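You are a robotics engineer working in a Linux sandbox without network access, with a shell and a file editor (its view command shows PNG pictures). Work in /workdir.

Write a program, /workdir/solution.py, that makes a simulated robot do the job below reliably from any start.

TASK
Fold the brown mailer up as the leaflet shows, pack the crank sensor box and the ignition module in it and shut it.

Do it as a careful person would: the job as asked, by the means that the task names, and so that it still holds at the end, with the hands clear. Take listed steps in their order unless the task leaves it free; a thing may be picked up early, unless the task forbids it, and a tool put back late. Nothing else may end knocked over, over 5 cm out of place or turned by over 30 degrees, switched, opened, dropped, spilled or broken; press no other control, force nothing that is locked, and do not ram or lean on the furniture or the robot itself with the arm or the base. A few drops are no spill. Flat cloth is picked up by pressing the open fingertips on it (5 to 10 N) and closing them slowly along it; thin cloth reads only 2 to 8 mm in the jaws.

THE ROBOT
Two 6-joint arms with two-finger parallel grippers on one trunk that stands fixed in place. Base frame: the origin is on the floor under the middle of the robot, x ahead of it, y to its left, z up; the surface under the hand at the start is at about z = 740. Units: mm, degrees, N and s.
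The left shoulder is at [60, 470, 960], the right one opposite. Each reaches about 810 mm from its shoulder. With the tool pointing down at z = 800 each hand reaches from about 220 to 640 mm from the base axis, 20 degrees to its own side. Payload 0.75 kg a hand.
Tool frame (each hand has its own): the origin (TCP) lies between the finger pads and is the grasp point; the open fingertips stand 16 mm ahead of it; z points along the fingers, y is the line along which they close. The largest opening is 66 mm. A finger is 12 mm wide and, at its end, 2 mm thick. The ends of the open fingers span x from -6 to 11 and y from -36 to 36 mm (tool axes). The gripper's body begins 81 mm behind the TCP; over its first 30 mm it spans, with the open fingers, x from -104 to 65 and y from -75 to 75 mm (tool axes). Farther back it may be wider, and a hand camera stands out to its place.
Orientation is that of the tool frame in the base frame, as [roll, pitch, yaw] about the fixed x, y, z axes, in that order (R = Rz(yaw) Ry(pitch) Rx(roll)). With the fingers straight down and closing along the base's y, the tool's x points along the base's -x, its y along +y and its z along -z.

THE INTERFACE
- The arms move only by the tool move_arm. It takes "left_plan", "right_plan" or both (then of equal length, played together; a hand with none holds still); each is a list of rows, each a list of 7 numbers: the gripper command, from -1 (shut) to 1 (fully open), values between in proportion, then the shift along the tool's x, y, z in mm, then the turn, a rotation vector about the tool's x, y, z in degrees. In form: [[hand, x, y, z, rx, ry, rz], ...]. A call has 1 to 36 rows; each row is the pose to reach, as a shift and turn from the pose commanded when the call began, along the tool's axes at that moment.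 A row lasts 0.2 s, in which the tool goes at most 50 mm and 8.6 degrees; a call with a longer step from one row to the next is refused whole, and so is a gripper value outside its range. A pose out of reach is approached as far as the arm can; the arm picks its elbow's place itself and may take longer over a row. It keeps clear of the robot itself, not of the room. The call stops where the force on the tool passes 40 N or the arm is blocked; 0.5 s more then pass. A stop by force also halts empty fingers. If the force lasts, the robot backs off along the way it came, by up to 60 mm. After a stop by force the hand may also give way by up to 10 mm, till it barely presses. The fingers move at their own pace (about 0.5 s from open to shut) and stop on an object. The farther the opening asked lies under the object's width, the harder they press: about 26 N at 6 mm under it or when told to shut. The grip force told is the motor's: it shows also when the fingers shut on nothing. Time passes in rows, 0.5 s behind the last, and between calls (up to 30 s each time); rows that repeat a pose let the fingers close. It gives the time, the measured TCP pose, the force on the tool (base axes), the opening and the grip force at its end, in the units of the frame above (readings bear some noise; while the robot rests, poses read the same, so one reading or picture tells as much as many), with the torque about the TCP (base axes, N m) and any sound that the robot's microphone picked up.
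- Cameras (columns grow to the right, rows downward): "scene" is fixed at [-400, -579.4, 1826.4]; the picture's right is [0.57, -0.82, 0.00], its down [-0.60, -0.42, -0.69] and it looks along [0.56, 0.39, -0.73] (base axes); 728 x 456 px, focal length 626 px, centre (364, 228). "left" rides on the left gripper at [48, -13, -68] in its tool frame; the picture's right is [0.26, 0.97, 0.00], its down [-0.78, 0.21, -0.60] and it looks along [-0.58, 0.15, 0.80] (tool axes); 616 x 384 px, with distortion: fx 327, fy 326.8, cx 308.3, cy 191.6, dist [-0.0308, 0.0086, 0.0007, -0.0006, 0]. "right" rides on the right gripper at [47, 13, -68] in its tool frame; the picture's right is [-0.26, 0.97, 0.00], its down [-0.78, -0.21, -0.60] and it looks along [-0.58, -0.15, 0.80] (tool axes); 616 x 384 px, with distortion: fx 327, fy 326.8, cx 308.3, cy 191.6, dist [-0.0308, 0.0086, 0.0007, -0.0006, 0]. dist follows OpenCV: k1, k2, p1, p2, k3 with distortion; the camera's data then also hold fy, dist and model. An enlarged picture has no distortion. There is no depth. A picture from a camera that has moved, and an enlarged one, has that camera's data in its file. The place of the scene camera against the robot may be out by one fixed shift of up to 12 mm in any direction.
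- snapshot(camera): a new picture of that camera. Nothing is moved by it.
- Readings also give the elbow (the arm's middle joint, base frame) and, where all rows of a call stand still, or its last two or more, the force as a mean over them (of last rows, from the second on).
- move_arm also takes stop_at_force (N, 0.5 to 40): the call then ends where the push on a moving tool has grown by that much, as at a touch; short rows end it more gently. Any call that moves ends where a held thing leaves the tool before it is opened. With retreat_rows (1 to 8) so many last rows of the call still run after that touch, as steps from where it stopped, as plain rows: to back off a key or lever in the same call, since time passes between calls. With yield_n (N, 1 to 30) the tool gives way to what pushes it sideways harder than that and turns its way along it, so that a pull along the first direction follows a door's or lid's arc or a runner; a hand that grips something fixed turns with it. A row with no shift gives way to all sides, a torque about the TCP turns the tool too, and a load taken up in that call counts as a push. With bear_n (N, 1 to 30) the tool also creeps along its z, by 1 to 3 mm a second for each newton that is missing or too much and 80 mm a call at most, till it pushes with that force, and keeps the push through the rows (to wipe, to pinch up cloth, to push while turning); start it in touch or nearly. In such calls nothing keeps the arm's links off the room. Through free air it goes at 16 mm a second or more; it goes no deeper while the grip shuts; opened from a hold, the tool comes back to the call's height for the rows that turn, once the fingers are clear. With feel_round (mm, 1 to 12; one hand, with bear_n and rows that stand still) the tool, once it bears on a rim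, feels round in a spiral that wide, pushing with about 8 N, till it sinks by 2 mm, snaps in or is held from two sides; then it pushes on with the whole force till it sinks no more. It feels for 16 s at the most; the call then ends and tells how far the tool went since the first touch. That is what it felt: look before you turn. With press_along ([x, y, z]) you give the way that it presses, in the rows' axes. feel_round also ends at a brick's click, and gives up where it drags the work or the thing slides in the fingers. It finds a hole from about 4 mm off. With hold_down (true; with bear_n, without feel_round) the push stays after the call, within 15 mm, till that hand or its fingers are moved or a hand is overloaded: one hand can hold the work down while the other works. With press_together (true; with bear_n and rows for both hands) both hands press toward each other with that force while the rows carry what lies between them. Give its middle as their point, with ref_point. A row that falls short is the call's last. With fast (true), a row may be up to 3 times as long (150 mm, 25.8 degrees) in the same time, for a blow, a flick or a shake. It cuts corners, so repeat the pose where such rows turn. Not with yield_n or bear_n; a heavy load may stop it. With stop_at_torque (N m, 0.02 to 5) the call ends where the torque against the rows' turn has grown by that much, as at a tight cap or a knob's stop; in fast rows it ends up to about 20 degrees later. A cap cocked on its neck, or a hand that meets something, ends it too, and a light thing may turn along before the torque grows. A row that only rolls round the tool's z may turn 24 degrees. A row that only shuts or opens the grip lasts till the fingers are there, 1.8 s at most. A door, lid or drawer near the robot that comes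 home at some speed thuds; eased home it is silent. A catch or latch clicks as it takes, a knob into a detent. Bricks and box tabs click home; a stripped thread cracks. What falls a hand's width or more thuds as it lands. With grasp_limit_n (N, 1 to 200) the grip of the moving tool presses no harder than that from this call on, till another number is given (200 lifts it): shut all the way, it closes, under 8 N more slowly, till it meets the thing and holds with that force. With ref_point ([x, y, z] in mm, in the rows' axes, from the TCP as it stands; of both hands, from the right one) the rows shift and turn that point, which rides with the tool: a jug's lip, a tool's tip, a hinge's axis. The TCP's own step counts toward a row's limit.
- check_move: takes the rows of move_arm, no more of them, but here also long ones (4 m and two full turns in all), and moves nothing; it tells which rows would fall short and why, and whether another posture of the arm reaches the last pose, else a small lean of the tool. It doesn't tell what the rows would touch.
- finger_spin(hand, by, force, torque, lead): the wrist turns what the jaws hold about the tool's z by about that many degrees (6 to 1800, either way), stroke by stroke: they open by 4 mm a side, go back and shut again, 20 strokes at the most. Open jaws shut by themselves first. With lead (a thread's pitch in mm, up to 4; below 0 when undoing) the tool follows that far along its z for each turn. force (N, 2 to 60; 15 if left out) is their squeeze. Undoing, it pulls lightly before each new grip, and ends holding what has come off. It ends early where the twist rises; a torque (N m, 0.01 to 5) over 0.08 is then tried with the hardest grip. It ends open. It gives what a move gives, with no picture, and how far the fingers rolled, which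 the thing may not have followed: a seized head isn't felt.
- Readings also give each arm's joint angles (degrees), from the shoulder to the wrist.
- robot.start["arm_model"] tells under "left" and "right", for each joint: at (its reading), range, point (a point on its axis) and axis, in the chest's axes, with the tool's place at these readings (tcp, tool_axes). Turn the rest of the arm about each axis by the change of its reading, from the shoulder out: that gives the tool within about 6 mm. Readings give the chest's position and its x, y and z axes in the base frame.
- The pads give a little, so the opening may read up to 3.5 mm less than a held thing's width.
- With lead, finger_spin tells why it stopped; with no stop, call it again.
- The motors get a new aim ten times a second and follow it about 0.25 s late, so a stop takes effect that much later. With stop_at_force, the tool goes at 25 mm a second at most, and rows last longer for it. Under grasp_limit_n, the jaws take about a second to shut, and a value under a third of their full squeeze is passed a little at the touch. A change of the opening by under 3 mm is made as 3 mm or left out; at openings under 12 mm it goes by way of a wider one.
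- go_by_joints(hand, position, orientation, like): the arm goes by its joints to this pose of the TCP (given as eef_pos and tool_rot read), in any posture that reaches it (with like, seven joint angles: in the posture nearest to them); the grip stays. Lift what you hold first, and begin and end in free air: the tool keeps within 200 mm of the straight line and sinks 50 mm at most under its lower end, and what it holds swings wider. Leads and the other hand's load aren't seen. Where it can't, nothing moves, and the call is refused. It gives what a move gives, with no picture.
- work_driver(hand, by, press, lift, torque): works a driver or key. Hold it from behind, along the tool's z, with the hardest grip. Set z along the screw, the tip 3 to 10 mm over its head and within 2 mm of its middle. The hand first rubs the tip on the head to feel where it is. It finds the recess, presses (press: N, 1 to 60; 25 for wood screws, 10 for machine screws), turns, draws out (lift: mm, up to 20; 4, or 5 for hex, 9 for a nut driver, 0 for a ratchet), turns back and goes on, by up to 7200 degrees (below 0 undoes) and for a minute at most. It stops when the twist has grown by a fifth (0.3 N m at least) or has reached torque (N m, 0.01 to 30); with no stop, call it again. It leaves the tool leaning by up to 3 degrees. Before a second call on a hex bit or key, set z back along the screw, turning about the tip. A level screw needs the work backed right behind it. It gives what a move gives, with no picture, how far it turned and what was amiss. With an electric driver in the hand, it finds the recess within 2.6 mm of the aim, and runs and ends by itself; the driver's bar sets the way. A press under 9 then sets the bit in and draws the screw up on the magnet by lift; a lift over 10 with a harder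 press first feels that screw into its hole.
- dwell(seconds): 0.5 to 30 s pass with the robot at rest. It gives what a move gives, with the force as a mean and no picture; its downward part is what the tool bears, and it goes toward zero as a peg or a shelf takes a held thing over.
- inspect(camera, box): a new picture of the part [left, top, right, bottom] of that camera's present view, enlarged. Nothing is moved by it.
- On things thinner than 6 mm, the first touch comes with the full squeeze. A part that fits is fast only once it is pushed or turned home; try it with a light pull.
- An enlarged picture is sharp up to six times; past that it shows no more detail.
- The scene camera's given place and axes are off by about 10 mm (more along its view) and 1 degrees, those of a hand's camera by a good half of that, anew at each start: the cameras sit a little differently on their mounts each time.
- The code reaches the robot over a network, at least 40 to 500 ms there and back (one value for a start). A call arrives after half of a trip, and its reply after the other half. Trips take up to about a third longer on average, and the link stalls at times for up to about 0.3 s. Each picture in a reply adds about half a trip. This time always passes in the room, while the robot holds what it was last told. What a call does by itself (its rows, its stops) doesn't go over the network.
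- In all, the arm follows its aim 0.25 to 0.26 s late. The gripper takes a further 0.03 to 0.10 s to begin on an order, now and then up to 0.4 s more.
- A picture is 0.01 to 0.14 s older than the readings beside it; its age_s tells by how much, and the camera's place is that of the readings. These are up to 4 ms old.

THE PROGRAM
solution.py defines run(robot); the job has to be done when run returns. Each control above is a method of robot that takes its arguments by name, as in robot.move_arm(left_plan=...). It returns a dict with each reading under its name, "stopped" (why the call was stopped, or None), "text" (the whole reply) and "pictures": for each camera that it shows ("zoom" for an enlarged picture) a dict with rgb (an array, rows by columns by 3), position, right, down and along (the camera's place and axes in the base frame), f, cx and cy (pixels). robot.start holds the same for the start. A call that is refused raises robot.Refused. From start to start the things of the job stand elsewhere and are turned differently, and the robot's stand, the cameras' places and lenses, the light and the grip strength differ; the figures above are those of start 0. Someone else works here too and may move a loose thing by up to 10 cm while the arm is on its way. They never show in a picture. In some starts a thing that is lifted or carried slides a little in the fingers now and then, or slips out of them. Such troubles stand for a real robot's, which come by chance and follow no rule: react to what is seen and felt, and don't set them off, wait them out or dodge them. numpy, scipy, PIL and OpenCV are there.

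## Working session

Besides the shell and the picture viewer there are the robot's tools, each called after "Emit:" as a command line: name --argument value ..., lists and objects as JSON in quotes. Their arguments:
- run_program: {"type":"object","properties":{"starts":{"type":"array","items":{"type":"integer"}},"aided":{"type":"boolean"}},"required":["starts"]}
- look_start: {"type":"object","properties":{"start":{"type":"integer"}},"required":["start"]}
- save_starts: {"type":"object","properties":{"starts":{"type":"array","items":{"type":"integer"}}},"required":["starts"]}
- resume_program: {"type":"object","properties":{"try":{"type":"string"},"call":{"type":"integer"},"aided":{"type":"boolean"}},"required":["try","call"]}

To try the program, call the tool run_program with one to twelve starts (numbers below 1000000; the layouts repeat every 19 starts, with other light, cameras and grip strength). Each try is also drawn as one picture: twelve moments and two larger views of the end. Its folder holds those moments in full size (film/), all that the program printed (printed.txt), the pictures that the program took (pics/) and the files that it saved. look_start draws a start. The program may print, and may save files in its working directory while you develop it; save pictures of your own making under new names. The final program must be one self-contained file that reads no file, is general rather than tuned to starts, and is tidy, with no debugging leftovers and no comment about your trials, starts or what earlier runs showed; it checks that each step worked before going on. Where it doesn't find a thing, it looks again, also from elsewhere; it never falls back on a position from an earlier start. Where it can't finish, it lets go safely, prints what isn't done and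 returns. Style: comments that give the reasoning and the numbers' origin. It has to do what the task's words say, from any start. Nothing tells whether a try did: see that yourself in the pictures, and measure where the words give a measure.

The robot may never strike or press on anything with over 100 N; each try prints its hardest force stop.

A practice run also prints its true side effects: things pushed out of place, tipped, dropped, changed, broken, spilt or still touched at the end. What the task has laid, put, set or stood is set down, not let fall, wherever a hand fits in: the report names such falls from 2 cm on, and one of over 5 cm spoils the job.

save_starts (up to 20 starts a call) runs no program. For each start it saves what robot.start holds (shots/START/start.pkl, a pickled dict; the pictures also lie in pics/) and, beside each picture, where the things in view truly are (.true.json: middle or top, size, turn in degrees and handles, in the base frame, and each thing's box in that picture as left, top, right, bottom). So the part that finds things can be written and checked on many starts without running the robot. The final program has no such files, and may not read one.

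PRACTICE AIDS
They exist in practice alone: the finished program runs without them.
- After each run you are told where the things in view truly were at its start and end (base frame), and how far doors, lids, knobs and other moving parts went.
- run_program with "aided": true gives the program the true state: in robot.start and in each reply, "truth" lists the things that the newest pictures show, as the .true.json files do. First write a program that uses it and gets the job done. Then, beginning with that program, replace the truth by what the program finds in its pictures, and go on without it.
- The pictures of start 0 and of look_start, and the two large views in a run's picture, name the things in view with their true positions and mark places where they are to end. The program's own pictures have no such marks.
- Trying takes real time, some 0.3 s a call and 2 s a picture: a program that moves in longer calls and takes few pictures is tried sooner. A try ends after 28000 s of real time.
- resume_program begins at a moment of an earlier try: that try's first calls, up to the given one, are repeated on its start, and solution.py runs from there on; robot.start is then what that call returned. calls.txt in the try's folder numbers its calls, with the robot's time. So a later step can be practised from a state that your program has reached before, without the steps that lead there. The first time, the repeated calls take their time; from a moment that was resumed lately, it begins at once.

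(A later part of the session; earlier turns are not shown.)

```bash
cd /workdir && cat src/a_base.py src/b_rig.py
```

```text
"""Fold a roll-end mailer, pack the crank sensor box and the ignition module, and shut it.

The leaflet's order is kept: front and back wall, ears, side walls (rolled in till their tabs click),
then packing, tuck flap and wings, and the lid. One hand holds the card down while the other folds.
A crease springs back by about two fifths, so whatever has to stand by itself is bent well past its
place. The arms are first calibrated against the flat blank; after that the hand cameras measure the
mailer's place and its fold angles between the steps, and a step that fell short is done again.

Units are mm, degrees, N and s. Most poses are given in the mailer's frame: origin on the table under
the middle of its floor, x toward the lid, y to the left, z up. "side" is +1 for left, -1 for right.
"""
import re
from functools import partial
from typing import NamedTuple

import cv2
import numpy as np
from scipy.ndimage import map_coordinates
from scipy.optimize import least_squares
from scipy.spatial.transform import Rotation

TABLE = 740.0  # height of the table top, from the robot's description
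SIDES = (1, -1)
TRIES = 3  # for each step


class Failed(Exception):
    """A step could not be done."""


class Blocked(Failed):
    """A hand met something or could not reach; the step may be tried again."""


class Refused(Blocked):
    """The robot refused a call, and nothing has moved."""


# ---------------------------------------------------------------------------------------- geometry

def vec(*values):
    return np.array(values, float)


X, Y, UP, ZERO = vec(1, 0, 0), vec(0, 1, 0), vec(0, 0, 1), vec(0, 0, 0)
norm = np.linalg.norm
ramp = np.interp


def sin_cos(angle):
    return np.sin(np.radians(angle)), np.cos(np.radians(angle))


def atan(y, x):
    return np.degrees(np.arctan2(y, x))


def wrap(angle, period=360):
    return (angle + period / 2) % period - period / 2


def rx(angle):
    s, c = sin_cos(angle)
    return np.array([[1, 0, 0], [0, c, -s], [0, s, c]])


def ry(angle):
    s, c = sin_cos(angle)
    return np.array([[c, 0, s], [0, 1, 0], [-s, 0, c]])


def rz(angle):
    s, c = sin_cos(angle)
    return np.array([[c, -s, 0], [s, c, 0], [0, 0, 1]])


def from_rotvec(turn):
    return cv2.Rodrigues(np.radians(turn))[0]


def to_rotvec(rot):
    return Rotation.from_matrix(rot).as_rotvec(degrees=True)


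def about(centre, rot, point):
    return centre + rot @ (point - centre)


def aim(heading, pitch, spin=0):
    """Tool axes with the fingers heading that way, `pitch` below level. Without spin the jaws close
    sideways and the camera hangs underneath."""
    return rz(heading) @ ry(pitch + 90) @ rz(spin)


class Pose(NamedTuple):
    """The point between the fingertips, the tool's axes, the jaws' gap and the force that the hand is
    to exert. None keeps the present value."""
    tip: np.ndarray = None
    rot: np.ndarray = None
    gap: float = None
    push: np.ndarray = None

    def moved(self, shift):
        return self._replace(tip=self.tip + shift)

    def pushing(self, force):
        return self._replace(push=force)

    def finger(self, toward):
        """The tip of the finger that lies on the `toward` side."""
        jaw = self.rot[:, 1]
        return self.tip + jaw * np.sign(jaw @ toward) * (self.gap / 2 + 0.3)


def finger_at(point, rot, gap, toward, push=None):
    """The pose that puts the tip of the finger on the `toward` side at `point`."""
    return Pose(point - Pose(ZERO, rot, gap).finger(toward), rot, gap, push)


def blend(a, b, share):
    return Pose(a.tip + share * (b.tip - a.tip), a.rot @ from_rotvec(share * to_rotvec(a.rot.T @ b.rot)),
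                a.gap + share * (b.gap - a.gap), a.push + share * (b.push - a.push))


def steps_between(a, b, step, turn):
    return max(1, int(np.ceil(max(norm(b.tip - a.tip) / step, norm(to_rotvec(a.rot.T @ b.rot)) / turn))))


# -------------------------------------------------------------------------------------- kinematics
# Links and joint ranges are those of robot.start["arm_model"]; its fixed third joint is left out.

LOWEST = vec(-175, -104, 2, -175, -105, -175)
HIGHEST = vec(175, 70, 178, 175, 126, 175)
UPPER_ARM, FOREARM, HAND = vec(60, 0, 300), 300.0, 199.7
FLANGE = ry(90)
TIP = vec(3.3, 0, 16)  # middle of the fingertips' end edges, in the tool frame
OPEN = 66.0


def shoulder(side):
    return vec(60, 470 * side, 960)


def chain(side, q):
    """TCP, tool axes, and each joint's place and axis."""
    yawed = rz(-side * q[0])
    upper = yawed @ ry(q[1])
    fore = upper @ ry(q[2] - 90)
    rolled = fore @ rx(-side * q[3])
    bent = rolled @ ry(q[4])
    base = shoulder(side)
    elbow = base + upper @ UPPER_ARM
    wrist = elbow + FOREARM * fore[:, 0]
    places = np.array([base, base, elbow, wrist, wrist, wrist])
    axes = np.array([-side * UP, yawed[:, 1], yawed[:, 1], -side * fore[:, 0], rolled[:, 1], -side * bent[:, 0]])
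    return wrist + HAND * bent[:, 0], bent @ rx(-side * q[5]) @ FLANGE, places, axes


def solve_joints(side, tcp, rot, near=None):
    """The postures that give a tool pose: the usual one and that with the wrist flipped, or only the one
    nearer to `near`."""
    wrist = tcp - HAND * rot[:, 2] - shoulder(side)
    span, upper = norm(wrist), norm(UPPER_ARM)
    if span > upper + FOREARM - 0.5:
        return []
    crank = atan(UPPER_ARM[0], UPPER_ARM[2])
    at_shoulder = np.degrees(np.arccos((upper ** 2 + span ** 2 - FOREARM ** 2) / (2 * upper * span)))
    at_elbow = np.degrees(np.arccos((upper ** 2 + FOREARM ** 2 - span ** 2) / (2 * upper * FOREARM)))
    yaw = atan(wrist[1], wrist[0])
    lean, bend = atan(norm(wrist[:2]), wrist[2]) - at_shoulder - crank, 180 - at_elbow + crank
    m = (rz(yaw) @ ry(lean + bend - 90)).T @ rot @ FLANGE.T
    roll, pitch, spin = atan(m[1, 0], -m[2, 0]), atan(norm(m[1:, 0]), m[0, 0]), atan(m[0, 1], m[0, 2])
    postures = [vec(-side * yaw, lean, bend, -side * wrap(roll + flip), sign * pitch, -side * wrap(spin + flip))
                for flip, sign in ((0, 1), (180, -1))]
    return postures if near is None else [min(postures, key=lambda q: np.abs(q - near).sum())]


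def joint_torques(side, q, push):
    """N m at each joint from the arm's own weight, and from a force exerted at the fingertips."""
    tcp, rot, places, axes = chain(side, q)

    def moments(point, force):
        return (np.cross(point - places, force) * axes).sum(1) / 1000

    links = ((0.8, (places[1] + places[2]) / 2 + 30 * UP, 2), (0.7, (places[2] + places[3]) / 2, 3),
             (0.85, places[3] + rot @ vec(-10, 0, 85), 6))  # kg, centre, number of joints that carry it
    weight = sum(moments(centre, -9.81 * kg * UP) * (np.arange(6) < carried) for kg, centre, carried in links)
    return weight, moments(tcp + rot @ TIP, push)


# ------------------------------------------------------------------------------------------ motion
# The servos act as springs with friction, so each command is led by what the joint will give way.
# The figures are fitted to the difference between commanded and read joint angles.

SAG = vec(0, 0.16, 0.16, 1.0, 0.5, 0)  # degrees per N m of the arm's weight
SOFTNESS = vec(0.5, 0.2, 0.22, 1.25, 0.6, 2.0)  # degrees per N m of a push
FRICTION = vec(0.26, 0.6, 0.4, 0.1, 0.1, 0.35)  # degrees by which a moving joint trails
SPARE_RANGE = vec(0, 0, 0, 25, 0, 10)  # degrees that the rolling joints keep in hand where a move begins
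MAX_ROWS, ROW_STEP, ROW_TURN = 36, 49, 8.5  # just inside move_arm's limits


class Arm:
    """One arm. Its methods take and give poses in the mailer's frame; `goal` is in the base frame."""

    def __init__(self, rig, side):
        self.rig, self.side = rig, side
        self.name = "left" if side > 0 else "right"
        self.errors = np.zeros(12)  # joint offsets, then shift and turn of the camera on its mount
        self.cast = np.ones(3)  # the colour in which its camera shows grey
        tcp, rot = self.read_tool()
        position, axes = camera_pose(rig.reply["pictures"][self.name])
        self.mount = rot.T @ (position - tcp), rot.T @ axes
        self.goal = Pose(gap=self.gap)
        self.trail = []  # the way that the hand came since its last jump
        self.hold = None  # the function by which it is holding the card down
        self.take_over(1.0)

    @property
    def other(self):
        return self.rig.arms[-self.side]

    @property
    def gap(self):
        return self.rig.reply[self.name + "_gripper_width"]

    @property
    def aimed(self):
        return self.rig.mailer.to_local(self.goal)

    @property
    def actual(self):
        return self.rig.mailer.to_local(self.true_pose(self.read_joints()))

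    def read_tool(self):
        reply = self.rig.reply
        return (vec(*reply[self.name + "_eef_pos"]),
                Rotation.from_euler("xyz", reply[self.name + "_tool_rot"], degrees=True).as_matrix())

    def read_joints(self, tool=None):
        """The tool's pose is read more finely than the joints, so these are solved from it."""
        rough = np.delete(vec(*self.rig.reply[self.name + "_joint angles"]), 2)
        return (solve_joints(self.side, *(tool or self.read_tool()), rough) or [rough])[0]

    def true_pose(self, q):
        tcp, rot = chain(self.side, q + self.errors[:6])[:2]
        return Pose(tcp + rot @ TIP, rot, self.gap, ZERO)

    def joints_for(self, pose, near=None):
        """What the motors must read for a pose in the base frame; None if the arm cannot take it."""
        spare = SPARE_RANGE if near is None else 0
        for q in solve_joints(self.side, pose.tip - pose.rot @ TIP, pose.rot, near):
            if np.all((LOWEST + spare < q) & (q < HIGHEST - spare)):
                return q - self.errors[:6]
        return None

    def reaches(self, pose):
        return self.joints_for(self.rig.mailer.to_base(pose)) is not None

    def take_over(self, sagged):
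        """Carry on from where the arm is; `sagged` is the share of its sag that it has gone through."""
        self.q = self.read_joints()
        self.goal = self.true_pose(self.q)._replace(gap=self.goal.gap)
        self.lead, self.trim, self.windup = np.zeros(6), np.zeros(6), np.zeros(6)
        weight = joint_torques(self.side, self.q, ZERO)[0]
        self.command = Pose(*chain(self.side, self.q - sagged * SAG * weight)[:2], self.goal.gap, ZERO)

    def command_for(self, pose):
        """Advance the servo model to this pose, and give the TCP command that brings the hand there."""
        q = self.joints_for(pose, self.q)
        weight, load = joint_torques(self.side, q, pose.push)
        travel, windup = q - self.q, SOFTNESS * load
        # Friction opposes the motion, or the growing push in a joint that stands still.
        urge = travel + (windup - self.windup) * np.exp(-np.abs(travel) / 0.1)
        self.lead = np.clip(self.lead + 4 * urge, -FRICTION, FRICTION)
        self.q, self.windup, self.goal = q, windup, pose
        return Pose(*chain(self.side, q - SAG * weight + self.lead + windup + self.trim)[:2], pose.gap, ZERO)

    def jump(self, pose):
        """Go through free air by the joints; the jaws stay as they are."""
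        q = self.joints_for(self.rig.mailer.to_base(pose))
        if q is None:
            raise Blocked(f"the {self.name} hand cannot reach")
        try:
            self.turn_joints(q)
        except Refused:  # the swing is too wide for one call
            for between in np.linspace(self.q, q, 4)[1:]:
                self.turn_joints(between)

    def turn_joints(self, q):
        tcp, rot = chain(self.side, q - SAG * joint_torques(self.side, q, ZERO)[0])[:2]
        self.rig.call("go_by_joints", hand=self.name, position=tcp.tolist(), like=np.insert(q, 2, 0).tolist(),
                      orientation=Rotation.from_matrix(rot).as_euler("xyz", degrees=True).tolist())
        if self.rig.reply["stopped"]:
            self.rig.recover([self])
            self.trail = []
            raise Blocked(f"the {self.name} hand was stopped on its way")
        self.goal = self.true_pose(q)._replace(gap=self.goal.gap)
        self.q = self.read_joints(chain(self.side, q)[:2])  # in the posture that the arm has really taken
        self.command, self.trail = Pose(tcp, rot, self.goal.gap, ZERO), [self.goal]
        self.lead = np.clip(self.q - self.read_joints(), -FRICTION, FRICTION)
        self.trim, self.windup = np.zeros(6), np.zeros(6)

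    def go(self, *poses, **how):
        self.rig.go({self: poses}, **how)

    def shift(self, by, **how):
        self.go(Pose(self.aimed.tip + by), **how)

    def grip(self, gap, hold=2, **how):
        """The jaws run ahead of the arm, so where that matters they get a call of their own."""
        self.go(Pose(gap=gap), hold=hold, **how)

    def settle(self, tolerance=1.0):
        """In free air: take out what the servo model missed."""
        for _ in range(3):
            if norm(self.actual.tip - self.aimed.tip) < tolerance:
                return
            miss = self.q - self.read_joints()
            off = np.abs(miss) > vec(0.05, 0.05, 0.07, 0.15, 0.15, 0.5)  # each about 0.5 mm at the tips
            already_led = np.sign(miss) * self.lead > 0.9 * FRICTION
            self.trim = np.clip(self.trim + 0.8 * miss * off * already_led, -1, 1)
            self.lead = np.where(off, np.sign(miss) * FRICTION, self.lead)
            self.go(Pose(), hold=1)

    def retrace(self):
        """Back out the way that the hand came, which is known to be free."""
        way = [self.rig.mailer.to_local(pose.pushing(ZERO)) for pose in self.trail[::-1]]
        if way:
            self.go(*way)
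            self.trail = self.trail[:1]

    def look(self):
        picture = self.rig.call("snapshot", camera=self.name)["pictures"][self.name]
        return View(self, picture)


class Rig:
    """Both arms, the latest readings and what is known of the mailer."""

    def __init__(self, robot):
        self.robot, self.reply = robot, robot.start
        self.mailer = Mailer()
        self.arms = {side: Arm(self, side) for side in SIDES}
        self.left, self.right = self.arms[1], self.arms[-1]
        self.clicks = 0
        self.room = None  # how far ahead the table is known to be free: the leaflet stands beyond the flat blank

    def call(self, control, **arguments):
        try:
            reply = getattr(self.robot, control)(**arguments)
        except self.robot.Refused as refusal:
            raise Refused(f"{control} was refused: {refusal}") from None
        if "left_eef_pos" in reply:
            self.reply = reply
        self.clicks += str(reply.get("heard", "")).count("click")
        dev_call(self, control, arguments, reply)  #DEV
        return reply

    def wait(self, seconds):
        self.call("dwell", seconds=seconds)

    def go(self, plans, step=25, turn=6, hold=0, **options):
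        """Move one hand or both through lists of poses, by at most `step` and `turn` a row."""
        paths = {arm: [arm.goal] for arm in plans}
        corners = {arm: [] for arm in plans}
        for poses in zip(*plans.values()):
            for arm, pose in zip(plans, poses):
                given = self.mailer.to_base(pose)
                corners[arm].append(Pose(*(old if new is None else new for new, old in zip(given, paths[arm][-1]))))
            count = max(steps_between(paths[arm][-1], corners[arm][-1], step, turn) for arm in plans)
            for arm, path in paths.items():
                path += [blend(path[-1], corners[arm][-1], (i + 1) / count) for i in range(count)]
        for arm, path in paths.items():
            q = arm.q
            for pose in path[1:]:
                q = arm.joints_for(pose, q)
                if q is None:
                    raise Blocked(f"the {arm.name} hand cannot reach")
        self.follow({arm: path[1:] + path[-1:] * hold for arm, path in paths.items()}, options)

    def follow(self, paths, options):
        arms = list(paths)
        ahead = list(zip(*paths.values()))
        while ahead:
            rows, ends = {arm: [] for arm in arms}, []
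            for poses in ahead:
                targets = {arm: arm.command_for(pose) for arm, pose in zip(arms, poses)}
                starts = {arm: (rows[arm] or [arm.command])[-1] for arm in arms}
                count = max(steps_between(starts[arm], targets[arm], ROW_STEP, ROW_TURN) for arm in arms)
                for arm in arms:
                    rows[arm] += [blend(starts[arm], targets[arm], (i + 1) / count) for i in range(count)]
                ends.append(len(rows[arms[0]]))
                if ends[-1] > MAX_ROWS - 6 or any(norm(to_rotvec(arm.command.rot.T @ targets[arm].rot)) > 150
                                                  for arm in arms):
                    break
            plans = {}
            for arm in arms:
                tcp, rot = arm.command[:2]
                plans[arm.name + "_plan"] = [
                    [float(np.clip(2 * row.gap / OPEN - 1, -1, 1)), *(rot.T @ (row.tip - tcp)).tolist(),
                     *to_rotvec(rot.T @ row.rot).tolist()] for row in rows[arm]]
            stopped = self.call("move_arm", **plans, **options)["stopped"]
            row = re.search(r"row (\d+)", stopped or "")
            done = int(np.searchsorted(ends, int(row.group(1)))) if row else len(ends)
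            for index, arm in enumerate(arms):
                arm.command = rows[arm][-1]
                arm.trail += [poses[index] for poses in ahead[:done]]
            ahead = ahead[done:]
            if stopped:
                self.recover(arms)
                # Card that springs out from between the jaws counts as a lost load, but does no harm.
                if "held thing" not in stopped:
                    raise Blocked(stopped)

    def recover(self, moving):
        """A stop cancels both hands' commands, so a hand that was holding the card must press again."""
        pushes = {arm: arm.goal.push for arm in self.arms.values()}
        for arm, push in pushes.items():
            arm.take_over(0.0 if push.any() else 0.5)
        for arm, push in pushes.items():
            if arm not in moving and push.any():
                self.follow({arm: [arm.goal.pushing(push / 2), arm.goal.pushing(push)]}, {})
```

```bash
cd /workdir && cat src/f_steps.py
```

```text
# ------------------------------------------------------------------------------------ holding down
# The card weighs next to nothing, so each fold needs the other hand to bear on it. Each hold comes
# from a side that keeps the gripper's body out of the way of the panel being folded. The pushes stay
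# well below the 40 N at which the robot stops, because friction in the joints adds to the reading.

BACKING_Y = 40  # how near its middle the left hand can get behind the box


def bear_down(arm, force, *way):
    """Go the given way to a pose that touches the card, and push down there."""
    touch = way[-1]
    arm.jump(way[0])
    arm.go(*way[:-1], touch.moved(11 * UP))
    arm.settle()
    arm.go(touch.moved(2 * UP), Pose(push=-force / 2 * UP), Pose(push=-force * UP), step=5)


def hold_lid(arm):
    rot = aim(-55, 50)
    bear_down(arm, 28, Pose(vec(150, 60, 120), rot, OPEN), Pose(vec(175, 30, CARD), rot))


def hold_front_wall(arm):
    rot = aim(-90, 90, 90)
    bear_down(arm, 13, Pose(vec(-70, 0, 100), rot, OPEN), Pose(vec(-86, 0, 40)), Pose(vec(-88, 0, CARD)))


def hold_floor_edge(arm):
    bear_down(arm, 22, Pose(vec(-32, 100, 90), aim(-90, 43), 30), Pose(vec(-32, 76, CARD)))


def hold_side_panel(arm):
    side = arm.side
    bear_down(arm, 28, Pose(vec(0, side * 175, 90), aim(-90 * side, 50), OPEN), Pose(vec(0, side * 152, CARD)))


def hold_floor(arm):
    """Between the standing walls, leaning away from the lid and from the other hand."""
    rot = rx(-6 * arm.side) @ aim(0, 80, 180)
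    touch = Pose(vec(-4, arm.side * 38, CARD), rot, 0)
    bear_down(arm, 22, Pose(vec(-60, arm.side * 190, 130), rot, 0), touch.moved(-110 * rot[:, 2]),
              touch.moved(-60 * rot[:, 2]), touch)


def hold_near_wall(arm):
    side = arm.side
    bear_down(arm, 20, Pose(vec(-15, side * 120, 130), aim(-90 * side, 55), 30), Pose(vec(-15, side * 90, 67)))


def hold_far_wall(arm):
    """Right under the wing that the other hand folds: held anywhere else, the box turns or tips. The
    fingertips' end edges lie across the narrow top of the wall."""
    far = -arm.side
    bear_down(arm, 22, Pose(vec(-70, -far * 100, 140), aim(30 * far, 48, 90 * far), 0), Pose(vec(-40, far * 80, 100)),
              Pose(vec(-12, far * 91, 66)))


def back_up(arm):
    """Shut fingers stand behind the back wall, since curling the tuck flap pushes the box away."""
    arm.jump(Pose(vec(75, 190, 110), aim(-112, 42, -90)))
    arm.go(Pose(gap=0), Pose(vec(74, 130, 55)), Pose(vec(70, BACKING_Y, 50)))
    arm.settle()
    arm.go(Pose(vec(60, BACKING_Y, 50)), step=4)


def let_go(arm):
    if arm.hold:
        arm.hold = None
        arm.go(Pose(push=ZERO))
        arm.retrace()
        arm.jump(lookout(arm))


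def drag_way(arm, shift, turn):
    """The way of upright fingers that stand on a flat part of the blank while it is shifted and turned."""
    mailer = arm.rig.mailer
    for x, y in ((0, 193), (0, 140), (84, 108), (170, 100), (84, 20)):
        spot, rot = vec(x, arm.side * y, CARD), mailer.axes.T @ aim(0, 90)
        way = [Pose(share * shift + rz(share * turn) @ spot, rz(share * turn) @ rot) for share in (0, 0.5, 1)]
        # Nearer than x = 265, the gripper's camera would meet the robot's stand.
        if all(arm.reaches(pose.moved(70 * UP)) and arm.reaches(pose) and mailer.to_base(pose).tip[0] > 265
               for pose in way):
            return way
    raise Failed("the blank lies out of reach")


def slide_mailer(rig, place):
    """Drag the blank to a place with both hands."""
    change = place - rig.mailer.place
    ways = {arm: drag_way(arm, rig.mailer.axes.T @ vec(*change[:2], 0), change[2]) for arm in rig.arms.values()}
    for arm, poses in ways.items():
        arm.jump(poses[0].moved(70 * UP))
    rig.go({arm: [poses[0].moved(9 * UP)._replace(gap=40)] for arm, poses in ways.items()})
    rig.go({arm: [poses[0], Pose(push=-12 * UP), Pose()] for arm, poses in ways.items()}, step=5)
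    rig.go({arm: poses[1:] for arm, poses in ways.items()}, step=12, turn=3)
    for _ in range(3):  # the table's friction holds the soft arms back: lead them by what is missing
        lags = {arm: (poses[-1].tip - arm.actual.tip) * vec(1, 1, 0) for arm, poses in ways.items()}
        if max(map(norm, lags.values())) < 3:
            break
        rig.go({arm: [arm.aimed.moved(lag)] for arm, lag in lags.items()}, step=12)
    stands = {arm: Pose(vec(*arm.actual.tip[:2], CARD)) for arm in ways}
    rig.go({arm: [pose, Pose(push=ZERO), pose.moved(70 * UP)] for arm, pose in stands.items()})
    rig.mailer.place = place
    for arm in ways:
        arm.jump(lookout(arm))


# ----------------------------------------------------------------------------- front and back wall

def slant(out, angle):
    """The direction in which a panel runs from its crease when it is raised by `angle`."""
    s, c = sin_cos(angle)
    return c * out + s * UP


def arc(hinge, out, radius, angle, behind):
    """The point `behind` a raised panel's middle plane, at `radius` from its crease."""
    return hinge + radius * slant(out, angle) + behind * slant(out, angle - 90)


def catch_edge(arm, edge, out, rot):
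    """No finger fits under flat card. So the outer fingertip slides along the table against the card's edge,
    and pushes hard enough for friction to carry the edge up."""
    def at(beyond, z):
        return finger_at(edge + beyond * out + z * UP, rot, OPEN, out)

    arm.jump(at(9, 80))
    arm.go(at(9, 9))
    arm.settle()
    arm.go(at(5, 0.5), Pose(push=-7 * UP), at(-2, 0.5), *(Pose(push=-10 * out - down * UP) for down in (7, 7, 5, 2)),
           step=3)


def wedge(y, z, pitch=30):
    """The lower finger as a wedge, in line with the right wing."""
    return finger_at(vec(181, y, z), aim(90, pitch, 90), OPEN, -UP, ZERO)


def lift_wing(arm):
    """Turn the right wing up, as a handle for the big panels: their own edges slip off the finger. Friction
    takes it just far enough to leave a gap; then a finger wedges under it."""
    rot, hinge, length = aim(90, 80, 90), vec(181, -WING_HINGE_Y, CARD / 2), 53.5

    def lifting(angle):
        push = -ramp(angle, (1, 6), (10, 18)) * slant(-Y, angle) + min(4, 0.4 * angle) * slant(-Y, angle + 90)
        return finger_at(arc(hinge, -Y, length - 2.5, angle, 1), rot, OPEN, -Y, push)

    catch_edge(arm, vec(181, -WING_HINGE_Y - length, 0), -Y, rot)
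    for angles in np.split(np.arange(1.7, 55, 1.7), range(12, 32, 4)):
        arm.go(*map(lifting, angles))
        _, y, z = arm.actual.finger(-Y) - hinge
        if atan(z, -y) > 27:  # it also reads so once the edge has slipped off
            break
    arm.go(arm.aimed.moved(15 * slant(-Y, angles[-1])).pushing(ZERO), step=8)
    arm.shift(40 * UP)
    reach_under_wing(arm, -118)
    arm.go(*(wedge(*arc(hinge, -Y, 36, angle, 1.5)[1:]).pushing(3 * UP) for angle in range(10, 46, 5)), hold=2)
    arm.go(wedge(-165, 40, 40), step=12)


def under_wing(hinge, angle):
    """The lower finger under the right wing, with all that lies beyond `hinge` raised by `angle`."""
    rot = aim(90, ramp(angle, (0, 15, 40), (30, 15, 6)), 90 - 0.85 * angle)
    point = vec(181, ramp(angle, (0, 20), (-102, -92)), CARD)
    return finger_at(about(hinge, ry(-angle), point), rot, OPEN, ry(-angle) @ -UP)


def reach_under_wing(arm, y=-102):
    arm.jump(wedge(-175, 80, 40))
    arm.go(wedge(-165, 40, 40), wedge(-155, 10, 32))
    arm.settle()
    arm.go(wedge(-148, 1).pushing(-2 * UP), wedge(-128, 1).pushing(-2 * UP), wedge(y, 2), step=8)


def crease_front_wall(arm):
    """Swing the whole blank up about the front crease while the other hand holds the front wall. This
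    leaves the wall standing at some 25 degrees, enough for a finger to get under it."""
    reach_under_wing(arm)
    arm.go(*(under_wing(FRONT_HINGE, angle) for angle in (2, 5, 10, 20, 30, 40, 50, 60, 69)), step=15)
    arm.go(*(under_wing(FRONT_HINGE, angle) for angle in (55, 45, 35, 27)), step=20)
    let_go(arm.other)
    arm.go(*(under_wing(FRONT_HINGE, angle) for angle in (20, 10, 5, 0)), step=15)
    arm.shift(-60 * Y)
    arm.shift(60 * UP)


def raise_back_wall(arm):
    reach_under_wing(arm)
    way = [under_wing(BACK_HINGE, angle) for angle in (2, 5, 10, 20, 30, 40, 50, 60, 70, 80, 90, 100)]
    arm.go(*way, Pose(under_wing(BACK_HINGE, 114).tip), step=15)
    arm.rig.wait(5)  # a crease creeps while it is held, and keeps more of its bend
    arm.go(*way[:5:-1], step=20)
    arm.shift(-70 * Y)


def overbend(arm, pose, hinge, out):
    """Press a wall down to 150 degrees, from where it springs back to upright. Its ears lie on the side
    panels by then and resist, so the push is raised till the angle is reached, and eased before they buckle."""
    for force in (6, 12, 17, 21, 25, 28, 31):
        arm.go(pose.pushing(force * slant(out, 240)), hold=1)
        lever = arm.actual.tip - hinge
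        if atan(lever[2], lever @ out) > 146.5:  # the fingertips trail the wall's middle plane by 3 degrees
            break
    arm.go(pose.pushing(max(force - 8, 3) * slant(out, 240)))
    arm.rig.wait(8)


def fold_back_wall(arm):
    """Shut fingers push from behind: first on the lid, then, as it goes over, on the wall itself."""
    def behind(angle, y=None, radius=None):
        y = y or ramp(angle, (95, 115, 125, 142), (-90, -75, -50, 0))
        radius = radius or ramp(angle, (40, 80, 110, 130), (100, 118, 118, 54))
        rot = aim(ramp(angle, (50, 100, 130, 145), (90, 105, 110, 125)), ramp(angle, (50, 100, 145), (12, 25, 60)), 35)
        return Pose(arc(BACK_HINGE, X, radius, angle, 2.5) + y * Y, rot, 0, ZERO)

    first = arm.rig.mailer.angles["back"] - 10
    arm.jump(behind(first)._replace(tip=vec(60, -200, 130)))
    arm.go(behind(first, -170), behind(first))
    arm.go(*map(behind, np.r_[np.linspace(first, 110, 8), np.linspace(114, 142, 9)]), step=15)
    overbend(arm, behind(146), BACK_HINGE, X)
    arm.go(*(behind(angle, y, 54) for angle, y in np.linspace((140, -1), (90, -70), 8)),
           behind(74, -75, 60), behind(68, -170, 75), step=15)


def fold_front_wall(arm):
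    """The open fingers push on either side of the thumb notch."""
    def behind(angle):
        point = arc(FRONT_HINGE, -X, ramp(angle, (50, 100), (55, 57)), angle, ramp(angle, (36, 70, 100), (11, 6, 2)))
        return Pose(point, aim(0, ramp(angle, (40, 90, 148), (78, 55, 58))), 50, ZERO)

    arm.jump(behind(36)._replace(tip=vec(-110, -170, 130)))
    arm.go(behind(36)._replace(tip=vec(-122, 0, 110)), Pose(vec(-122, 0, 20)))
    arm.go(*map(behind, np.linspace(36, 140, 14)), step=15)
    overbend(arm, behind(146), FRONT_HINGE, -X)
    arm.go(*map(behind, np.linspace(140, 75, 9)), Pose(vec(-85, 0, 70)), Pose(vec(-85, -170, 120)), step=15)


def flatten_wing(arm):
    """The wing that served as a handle would stand in the side wall's way: bend it back as with pliers."""
    rot, hinge, grasp = aim(90, 18), vec(54, -WING_HINGE_Y, 125), vec(54, -94, 125)
    way = [Pose(about(hinge, rz(angle), grasp), rz(angle) @ rot) for angle in np.linspace(0, 20, 5)]
    arm.jump(Pose(vec(48, -190, 145), rot))
    arm.go(Pose(vec(48, -150, 135), gap=50), Pose(grasp - 2 * X))
    arm.grip(0)
    arm.go(*way)
    arm.rig.wait(6)
    arm.go(*way[::-1])
    arm.grip(50)
    arm.go(Pose(vec(48, -170, 125)))


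# -------------------------------------------------------------------------------------------- ears

def fold_ear(arm, end):
    """Fold an ear of the front (`end` -1) or the back wall (+1). The finger pads stick to the card, so they
    follow the ear's own arc."""
    side = arm.side

    def on_ear(angle, z, behind, radius=34):
        s, c = sin_cos(angle)
        return vec(end * (54 - radius * s + behind * c), side * (EAR_HINGE_Y + radius * c + behind * s), z)

    def sweep(angle):  # pushing low keeps the ear's bottom corner from digging into the side panel
        point = on_ear(angle, 14, ramp(angle, (-40, 0, 60), (8, 4, 2)), ramp(angle, (-40, 0), (42, 36)))
        return finger_at(point, aim(-90 * side, 35), ramp(angle, (-40, 10, 60, 100), (60, 40, 20, 12)), end * X)

    def squeeze(angle, spare=16):  # the other finger backs the wall, `spare` behind its middle plane
        point = on_ear(angle, 23, 2.5)
        return finger_at(point, aim(-90 * side, 27), abs(point[0] - end * 54) + spare, -end * X)

    first = sweep(-40)  # overbending the wall leaves its ears bent outward
    arm.jump(first._replace(tip=vec(-60, side * 190, 80)))
    arm.go(first._replace(tip=vec(first.tip[0], side * 160, 20)))
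    arm.settle()
    arm.go(first, *map(sweep, np.arange(-20, 111, 13)), step=10)
    arm.go(*map(sweep, (95, 80, 65, 50)), sweep(50).moved(20 * side * Y), squeeze(35).moved(15 * side * Y),
           squeeze(35), step=15)
    arm.go(*map(squeeze, (48, 62, 76, 90, 105, 120)), step=10)
    arm.go(squeeze(122, 7), squeeze(128, 3), squeeze(138, 2), squeeze(148, 1), squeeze(158, 1), step=10)
    arm.rig.wait(4)
    arm.go(squeeze(140, 1), squeeze(125, 1), squeeze(115, 2), squeeze(105, 6), squeeze(90), squeeze(80),
           squeeze(80).moved(70 * side * Y), step=15)
    arm.go(Pose(vec(0, side * 175, 90)))


def nudge_wall(arm, end):
    """A crease has friction, so a wall that was pushed outward stays so. Its ears would then stand too high
    for the side walls to roll over them; a push from outside brings it back."""
    def at(x, y, z=45):
        return Pose(vec(end * x, arm.side * y, z), aim(-90 * arm.side, 27), 0)

    arm.jump(at(0, 175, 90))
    arm.go(at(0, 175, 90), at(85, 125), at(85, 78))
    arm.go(at(66, 78), at(56, 78), step=4, hold=1)
    arm.go(at(70, 78), at(70, 125), step=12)
    arm.go(at(0, 175, 90))


# -------------------------------------------------------------------------------------- side walls

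def across_side(side, pitch, gap, y, z, lean=0.0):
    """The jaws open across a side wall's creases, with the tip of the lower or outer finger at (y, z)."""
    return finger_at(vec(0, side * y, z), aim(-90 * side, pitch, -90 * side) @ ry(-lean), gap, side * Y - UP, ZERO)


def curl_side(arm):
    """Lift the side panel's edge till its creases keep a curl that a finger fits under. More than that would
    soften the inner wall's crease, which then would bend before the top one when the wall is rolled in."""
    side, length = arm.side, 130
    out, hinge, rot = side * Y, vec(0, side * SIDE_HINGE_Y, CARD / 2), aim(-90 * side, 80, -90 * side)

    def lifting(angle):  # the panel curls, so its edge comes nearer to the crease
        radius = length - ramp(angle, (0, 12, 30), (2.5, 4, 10))
        push = -ramp(angle, (0, 5), (11, 12)) * slant(out, angle)
        return finger_at(arc(hinge, out, radius, angle, 1), rot, OPEN, out, push)

    def chord():
        return norm((arm.actual.finger(out) - hinge)[1:])

    catch_edge(arm, (SIDE_HINGE_Y + length) * out, out, rot)
    arm.go(*map(lifting, np.arange(0.5, 4.1, 0.5)))
    straight = chord()
    arm.go(*map(lifting, range(5, 13)))
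    for angle in np.arange(13.5, 32, 1.5):
        arm.go(lifting(angle))
        if chord() < straight - 6:  # a curl of 35 degrees
            break
    arm.rig.wait(4)
    arm.go(lifting(angle / 2), lifting(angle / 2).moved(15 * out).pushing(ZERO), step=6)
    arm.go(across_side(side, 75, OPEN, 240, 60))


def raise_side(arm):
    """Lift the side panel from below till it leans on the ears; it springs back to about 50 degrees."""
    side = arm.side

    def under(angle):  # 37 mm beyond the top strip, where the inner wall is ahead of the outer by the curl
        inner = angle + ramp(angle, (0, 15, 85, 94), (23, 38, 38, 46))
        point = arc(vec(0, SIDE_HINGE_Y, CARD / 2) + 66 * slant(Y, angle), Y, 37, inner, 2)
        return across_side(side, 30, 45, *point[1:])

    arm.jump(across_side(side, 30, OPEN, 250, 80))
    arm.go(across_side(side, 30, OPEN, 245, 25), across_side(side, 30, OPEN, 240, 8))
    arm.settle()
    arm.go(across_side(side, 30, OPEN, 232, 5), across_side(side, 30, 50, 196, 5), step=12)
    arm.go(*map(under, (0, 5, 10, 20, 30, 40, 50, 60, 70, 80, 88, 94)), step=15)
    arm.rig.wait(6)
    arm.go(*map(under, (85, 70, 55, 45)), across_side(side, 30, 45, 230, 70), step=15)


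def roll_side(arm):
    """One finger holds the outer wall upright while the other rolls the inner wall over the ears. Then both
    squeeze the double wall and slide down it, which clicks its tabs into the floor."""
    side, clicks = arm.side, arm.rig.clicks
    lean = 23  # keeps the gripper's body off the lid

    def rolling(angle):
        # The inner finger draws away from the top crease all the way, so that this crease bends first.
        reach = ramp(angle, (30, 90, 125, 150, 180), (27, 33, 40, 45, 50))
        trail = ramp(angle, (125, 180), (5, 8))
        _, y, z = vec(0, SIDE_HINGE_Y, RIM) + reach * slant(Y, 90 + angle - trail) + 2 * slant(Y, angle)
        outer = vec(SIDE_HINGE_Y + 2, min(45, z - ramp(angle, (125, 180), (6, 0))))
        pitch = atan(outer[0] - y, z - outer[1])
        pose = across_side(side, pitch, norm(outer - (y, z)) - 0.6, *outer, ramp(pitch, (50, 80), (0, lean)))
        return pose.pushing(-ramp(angle, (100, 150), (0, 5)) * UP)

    def astride(pitch, z):
        return Pose(vec(0, side * 90, z), across_side(side, pitch, 0, 0, 0, lean).rot)

    arm.jump(across_side(side, 24, OPEN, 260, 80))
    arm.go(across_side(side, 24, OPEN, 260, 40), across_side(side, 24, 40, 230, 25))
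    arm.go(across_side(side, 24, 40, 160, 25), across_side(side, 20, 50, 135, 28), across_side(side, 18, 50, 115, 38),
           *map(rolling, (35, 50, 65, 80, 95)), step=10, turn=4, hold=1)
    arm.go(*map(rolling, (105, 115, 125, 135, 145, 152)), step=10, turn=4, hold=1)
    arm.go(across_side(side, 94, 26, SIDE_HINGE_Y + 2, 24, lean), turn=4, hold=1)
    arm.go(across_side(side, 94, 10, SIDE_HINGE_Y + 2, 24, lean)._replace(gap=0), hold=2)
    if arm.gap > 12:  # more than the three plies: the tabs drag on the floor
        arm.go(astride(85, 24), astride(94, 24), turn=2, hold=1)
    arm.go(astride(92, 24), hold=3, grasp_limit_n=7)
    arm.go(astride(92, 10).pushing(-8 * UP), step=3, hold=1)
    if arm.rig.clicks > clicks:  # the ears are now held between the plies
        arm.rig.mailer.lock({("top", side): 86, ("inner", side): 94, ("front ear", side): 90, ("back ear", side): 90})
    arm.go(Pose(gap=OPEN, push=ZERO), hold=3, grasp_limit_n=200)
    arm.go(Pose(vec(0, side * 105, 30)), Pose(vec(0, side * 105, 100)),  # room for a wall that springs open again
           Pose(vec(-20, side * 170, 130)))


# --------------------------------------------------------------------------------------------- lid

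def on_lid(opening, radius, outside):
    """The point `outside` the middle plane of the lid, which is open by `opening`."""
    return arc(LID_HINGE, X, radius, 180 - opening, outside)


def on_tuck(opening, bend, radius, outside):
    return arc(on_lid(opening, LID_LENGTH, 0), X, radius, 180 - opening + bend, outside)


def fold_tuck(arm):
    """Take the tuck flap from the side and bend it as with pliers. It is left at about 65 degrees, so that
    it will press against the front wall and keep the lid shut."""
    side, opening, top = arm.side, 91, 115

    def pliers(bend, gap, y=68):
        rot = rz(side * ramp(bend, (45, 100), (0, 13))) @ ry(opening - 90 - bend) @ aim(-90 * side, 0, 180)
        return Pose(on_tuck(opening, bend, 33, 0) + side * y * Y, rot, gap)

    arm.jump(pliers(0, 50, 170))
    arm.go(pliers(0, 50, 110))
    arm.settle()
    arm.go(pliers(0, 50))
    arm.grip(0)
    arm.go(*(pliers(bend, 0) for bend in (5, 10, 20, 30, 45, 60, 75, 90, 105, top)), turn=5)
    arm.rig.wait(5)
    arm.go(*(pliers(bend, 0) for bend in (105, 90, 0.6 * top)))
    arm.grip(30)
    arm.go(pliers(0.6 * top, 30, 180))


def fold_wing(arm):
    """One finger sweeps the wing round, then the other backs the lid and both squeeze."""
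    side = arm.side

    def squeeze(angle, spare=16):
        s, c = sin_cos(angle)
        behind, radius = ramp(angle, (0, 30, 60), (9, 5, 2.5)), ramp(angle, (60, 120), (45, 40))
        point = vec(55 - radius * s + behind * c, side * (WING_HINGE_Y + radius * c + behind * s), 114)
        return finger_at(point, aim(-90 * side, 27), max(55 - point[0], 0) + spare, -X)

    arm.jump(squeeze(-25).moved(vec(0, side * 70, 20)))
    arm.go(squeeze(-25).moved(30 * side * Y))
    arm.settle()
    arm.go(*map(squeeze, np.arange(-25, 48, 12)), step=7)
    arm.go(*map(squeeze, np.arange(60, 121, 15)), step=10)
    arm.go(squeeze(122, 7), squeeze(128, 3), squeeze(138, 2), squeeze(147, 1), squeeze(156, 1), step=10)
    arm.rig.wait(5)
    arm.go(squeeze(138, 1), squeeze(120, 2), squeeze(105, 6), squeeze(90), squeeze(75),
           squeeze(75).moved(70 * side * Y), step=15)


def tip_lid(arm):
    """A fresh crease is too stiff to be led by the tuck flap, so the lid is first bent half way by its top edge.
    Bearing down there also keeps the box from sliding."""
    def on_edge(opening, force):
        return Pose(on_tuck(opening, 78, 12, 2), aim(0, ramp(opening, (50, 85), (72, 58)), -90), 0, -force * UP)

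    opening = 90 - arm.rig.mailer.angles["lid"]
    first = on_edge(opening, 0)
    arm.jump(first.moved(vec(-55, -80, 50)))
    arm.go(first.moved(vec(-20, 0, 35)), first.moved(15 * UP))
    arm.settle()
    arm.go(first, *(on_edge(angle, 6) for angle in np.linspace(opening, 40, 14)), step=8)
    arm.rig.wait(3)
    arm.go(on_edge(50, 0), on_edge(60, 0), on_edge(70, 0).moved(vec(-10, 0, 35)), step=12)


def shut_lid(arm):
    """The jaws straddle the tuck flap's crease: one finger curls the flap in so that it passes inside the front
    wall, and the other brings the lid down. Then the first swings out over the wall, and the lid is pressed home."""
    def in_line(point, pitch, gap, toward, push):  # with the hand that backs the box, which would else turn
        return finger_at(point + BACKING_Y * Y, rx(16) @ aim(0, pitch, -90), gap, toward, push)

    def astride(opening, bend, on_flap=4, on_top=0):
        point = on_tuck(opening, bend, 33, 2)
        span = on_lid(opening, LID_LENGTH - 35, 2) - point
        pitch = min(ramp(opening, (50, 85), (80, 58)), 90 - atan(span[2], span[0]))
        gap = min(norm(span) + ramp(opening, (45, 60), (0, 25)), OPEN)  # the far finger must not catch on the crease
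        return in_line(point, pitch, gap, -X, on_flap * slant(X, 270 - opening + bend) - on_top * UP)

    def pressing(opening, force):
        pitch, gap = ramp(opening, (14, 25), (85, 55)), ramp(opening, (14, 25), (52, 39))
        return in_line(on_lid(opening, LID_LENGTH - 35, 2), pitch, gap, X, -force * UP)

    def curl(opening):  # at 118 degrees the flap's edge passes 11 mm inside the wall
        return ramp(opening, (40, 60, 88), (118, 104, 90))

    def from_hinge(pose):
        return norm((pose.finger(-X) - LID_HINGE)[::2])

    angles, backing = arm.rig.mailer.angles, arm.other.actual.tip[0]
    opening, bend = 90 - angles["lid"], angles["tuck"] - 4
    first = astride(opening, bend, 0)
    arm.jump(first.moved(vec(-55, -80, 50)))
    arm.go(first.moved(vec(-25, 0, 35)), first.moved(15 * UP))
    arm.settle()
    curled = max(opening - 2, 50)  # any lower, the flap's edge might meet the front wall as it curls
    curling = np.linspace((opening, bend), (curled, curl(curled)), 6)
    lowering = [(opening, curl(opening)) for opening in np.linspace(curled, 40, 10)]
    arm.go(first, *(astride(*pair) for pair in (*curling, *lowering)), step=8)
    for on_flap in (4, 7, 10, 13):  # both arms give way, so push till the flap is really bent
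        arm.go(astride(40, 118, on_flap), hold=1)
        if from_hinge(arm.actual) + arm.other.actual.tip[0] - backing < from_hinge(arm.aimed) + 1:
            break
    for on_top in (5, 9, 13):  # the flap's edge passes the rim at an opening of 31 degrees; the wings rub by then
        arm.go(astride(25, 118, on_flap, on_top), step=4, hold=1)
        if arm.actual.tip[2] < arm.aimed.tip[2] + 3:
            break
    arm.go(*(pressing(opening, on_top) for opening in range(24, 13, -1)), pressing(6, 12), pressing(0, 16), step=5)
    arm.rig.wait(6)
    arm.go(pressing(0, 0), pressing(10, 0), step=5)
    arm.shift(vec(0, -30, 90))


def press_lid(arm):
    rot = aim(0, 70)
    bear_down(arm, 18, Pose(vec(-40, arm.side * 100, 150), rot, OPEN), Pose(vec(-40, 0, 130)), Pose(vec(-40, 0, RIM)))
    arm.rig.wait(6)
    arm.retrace()
```

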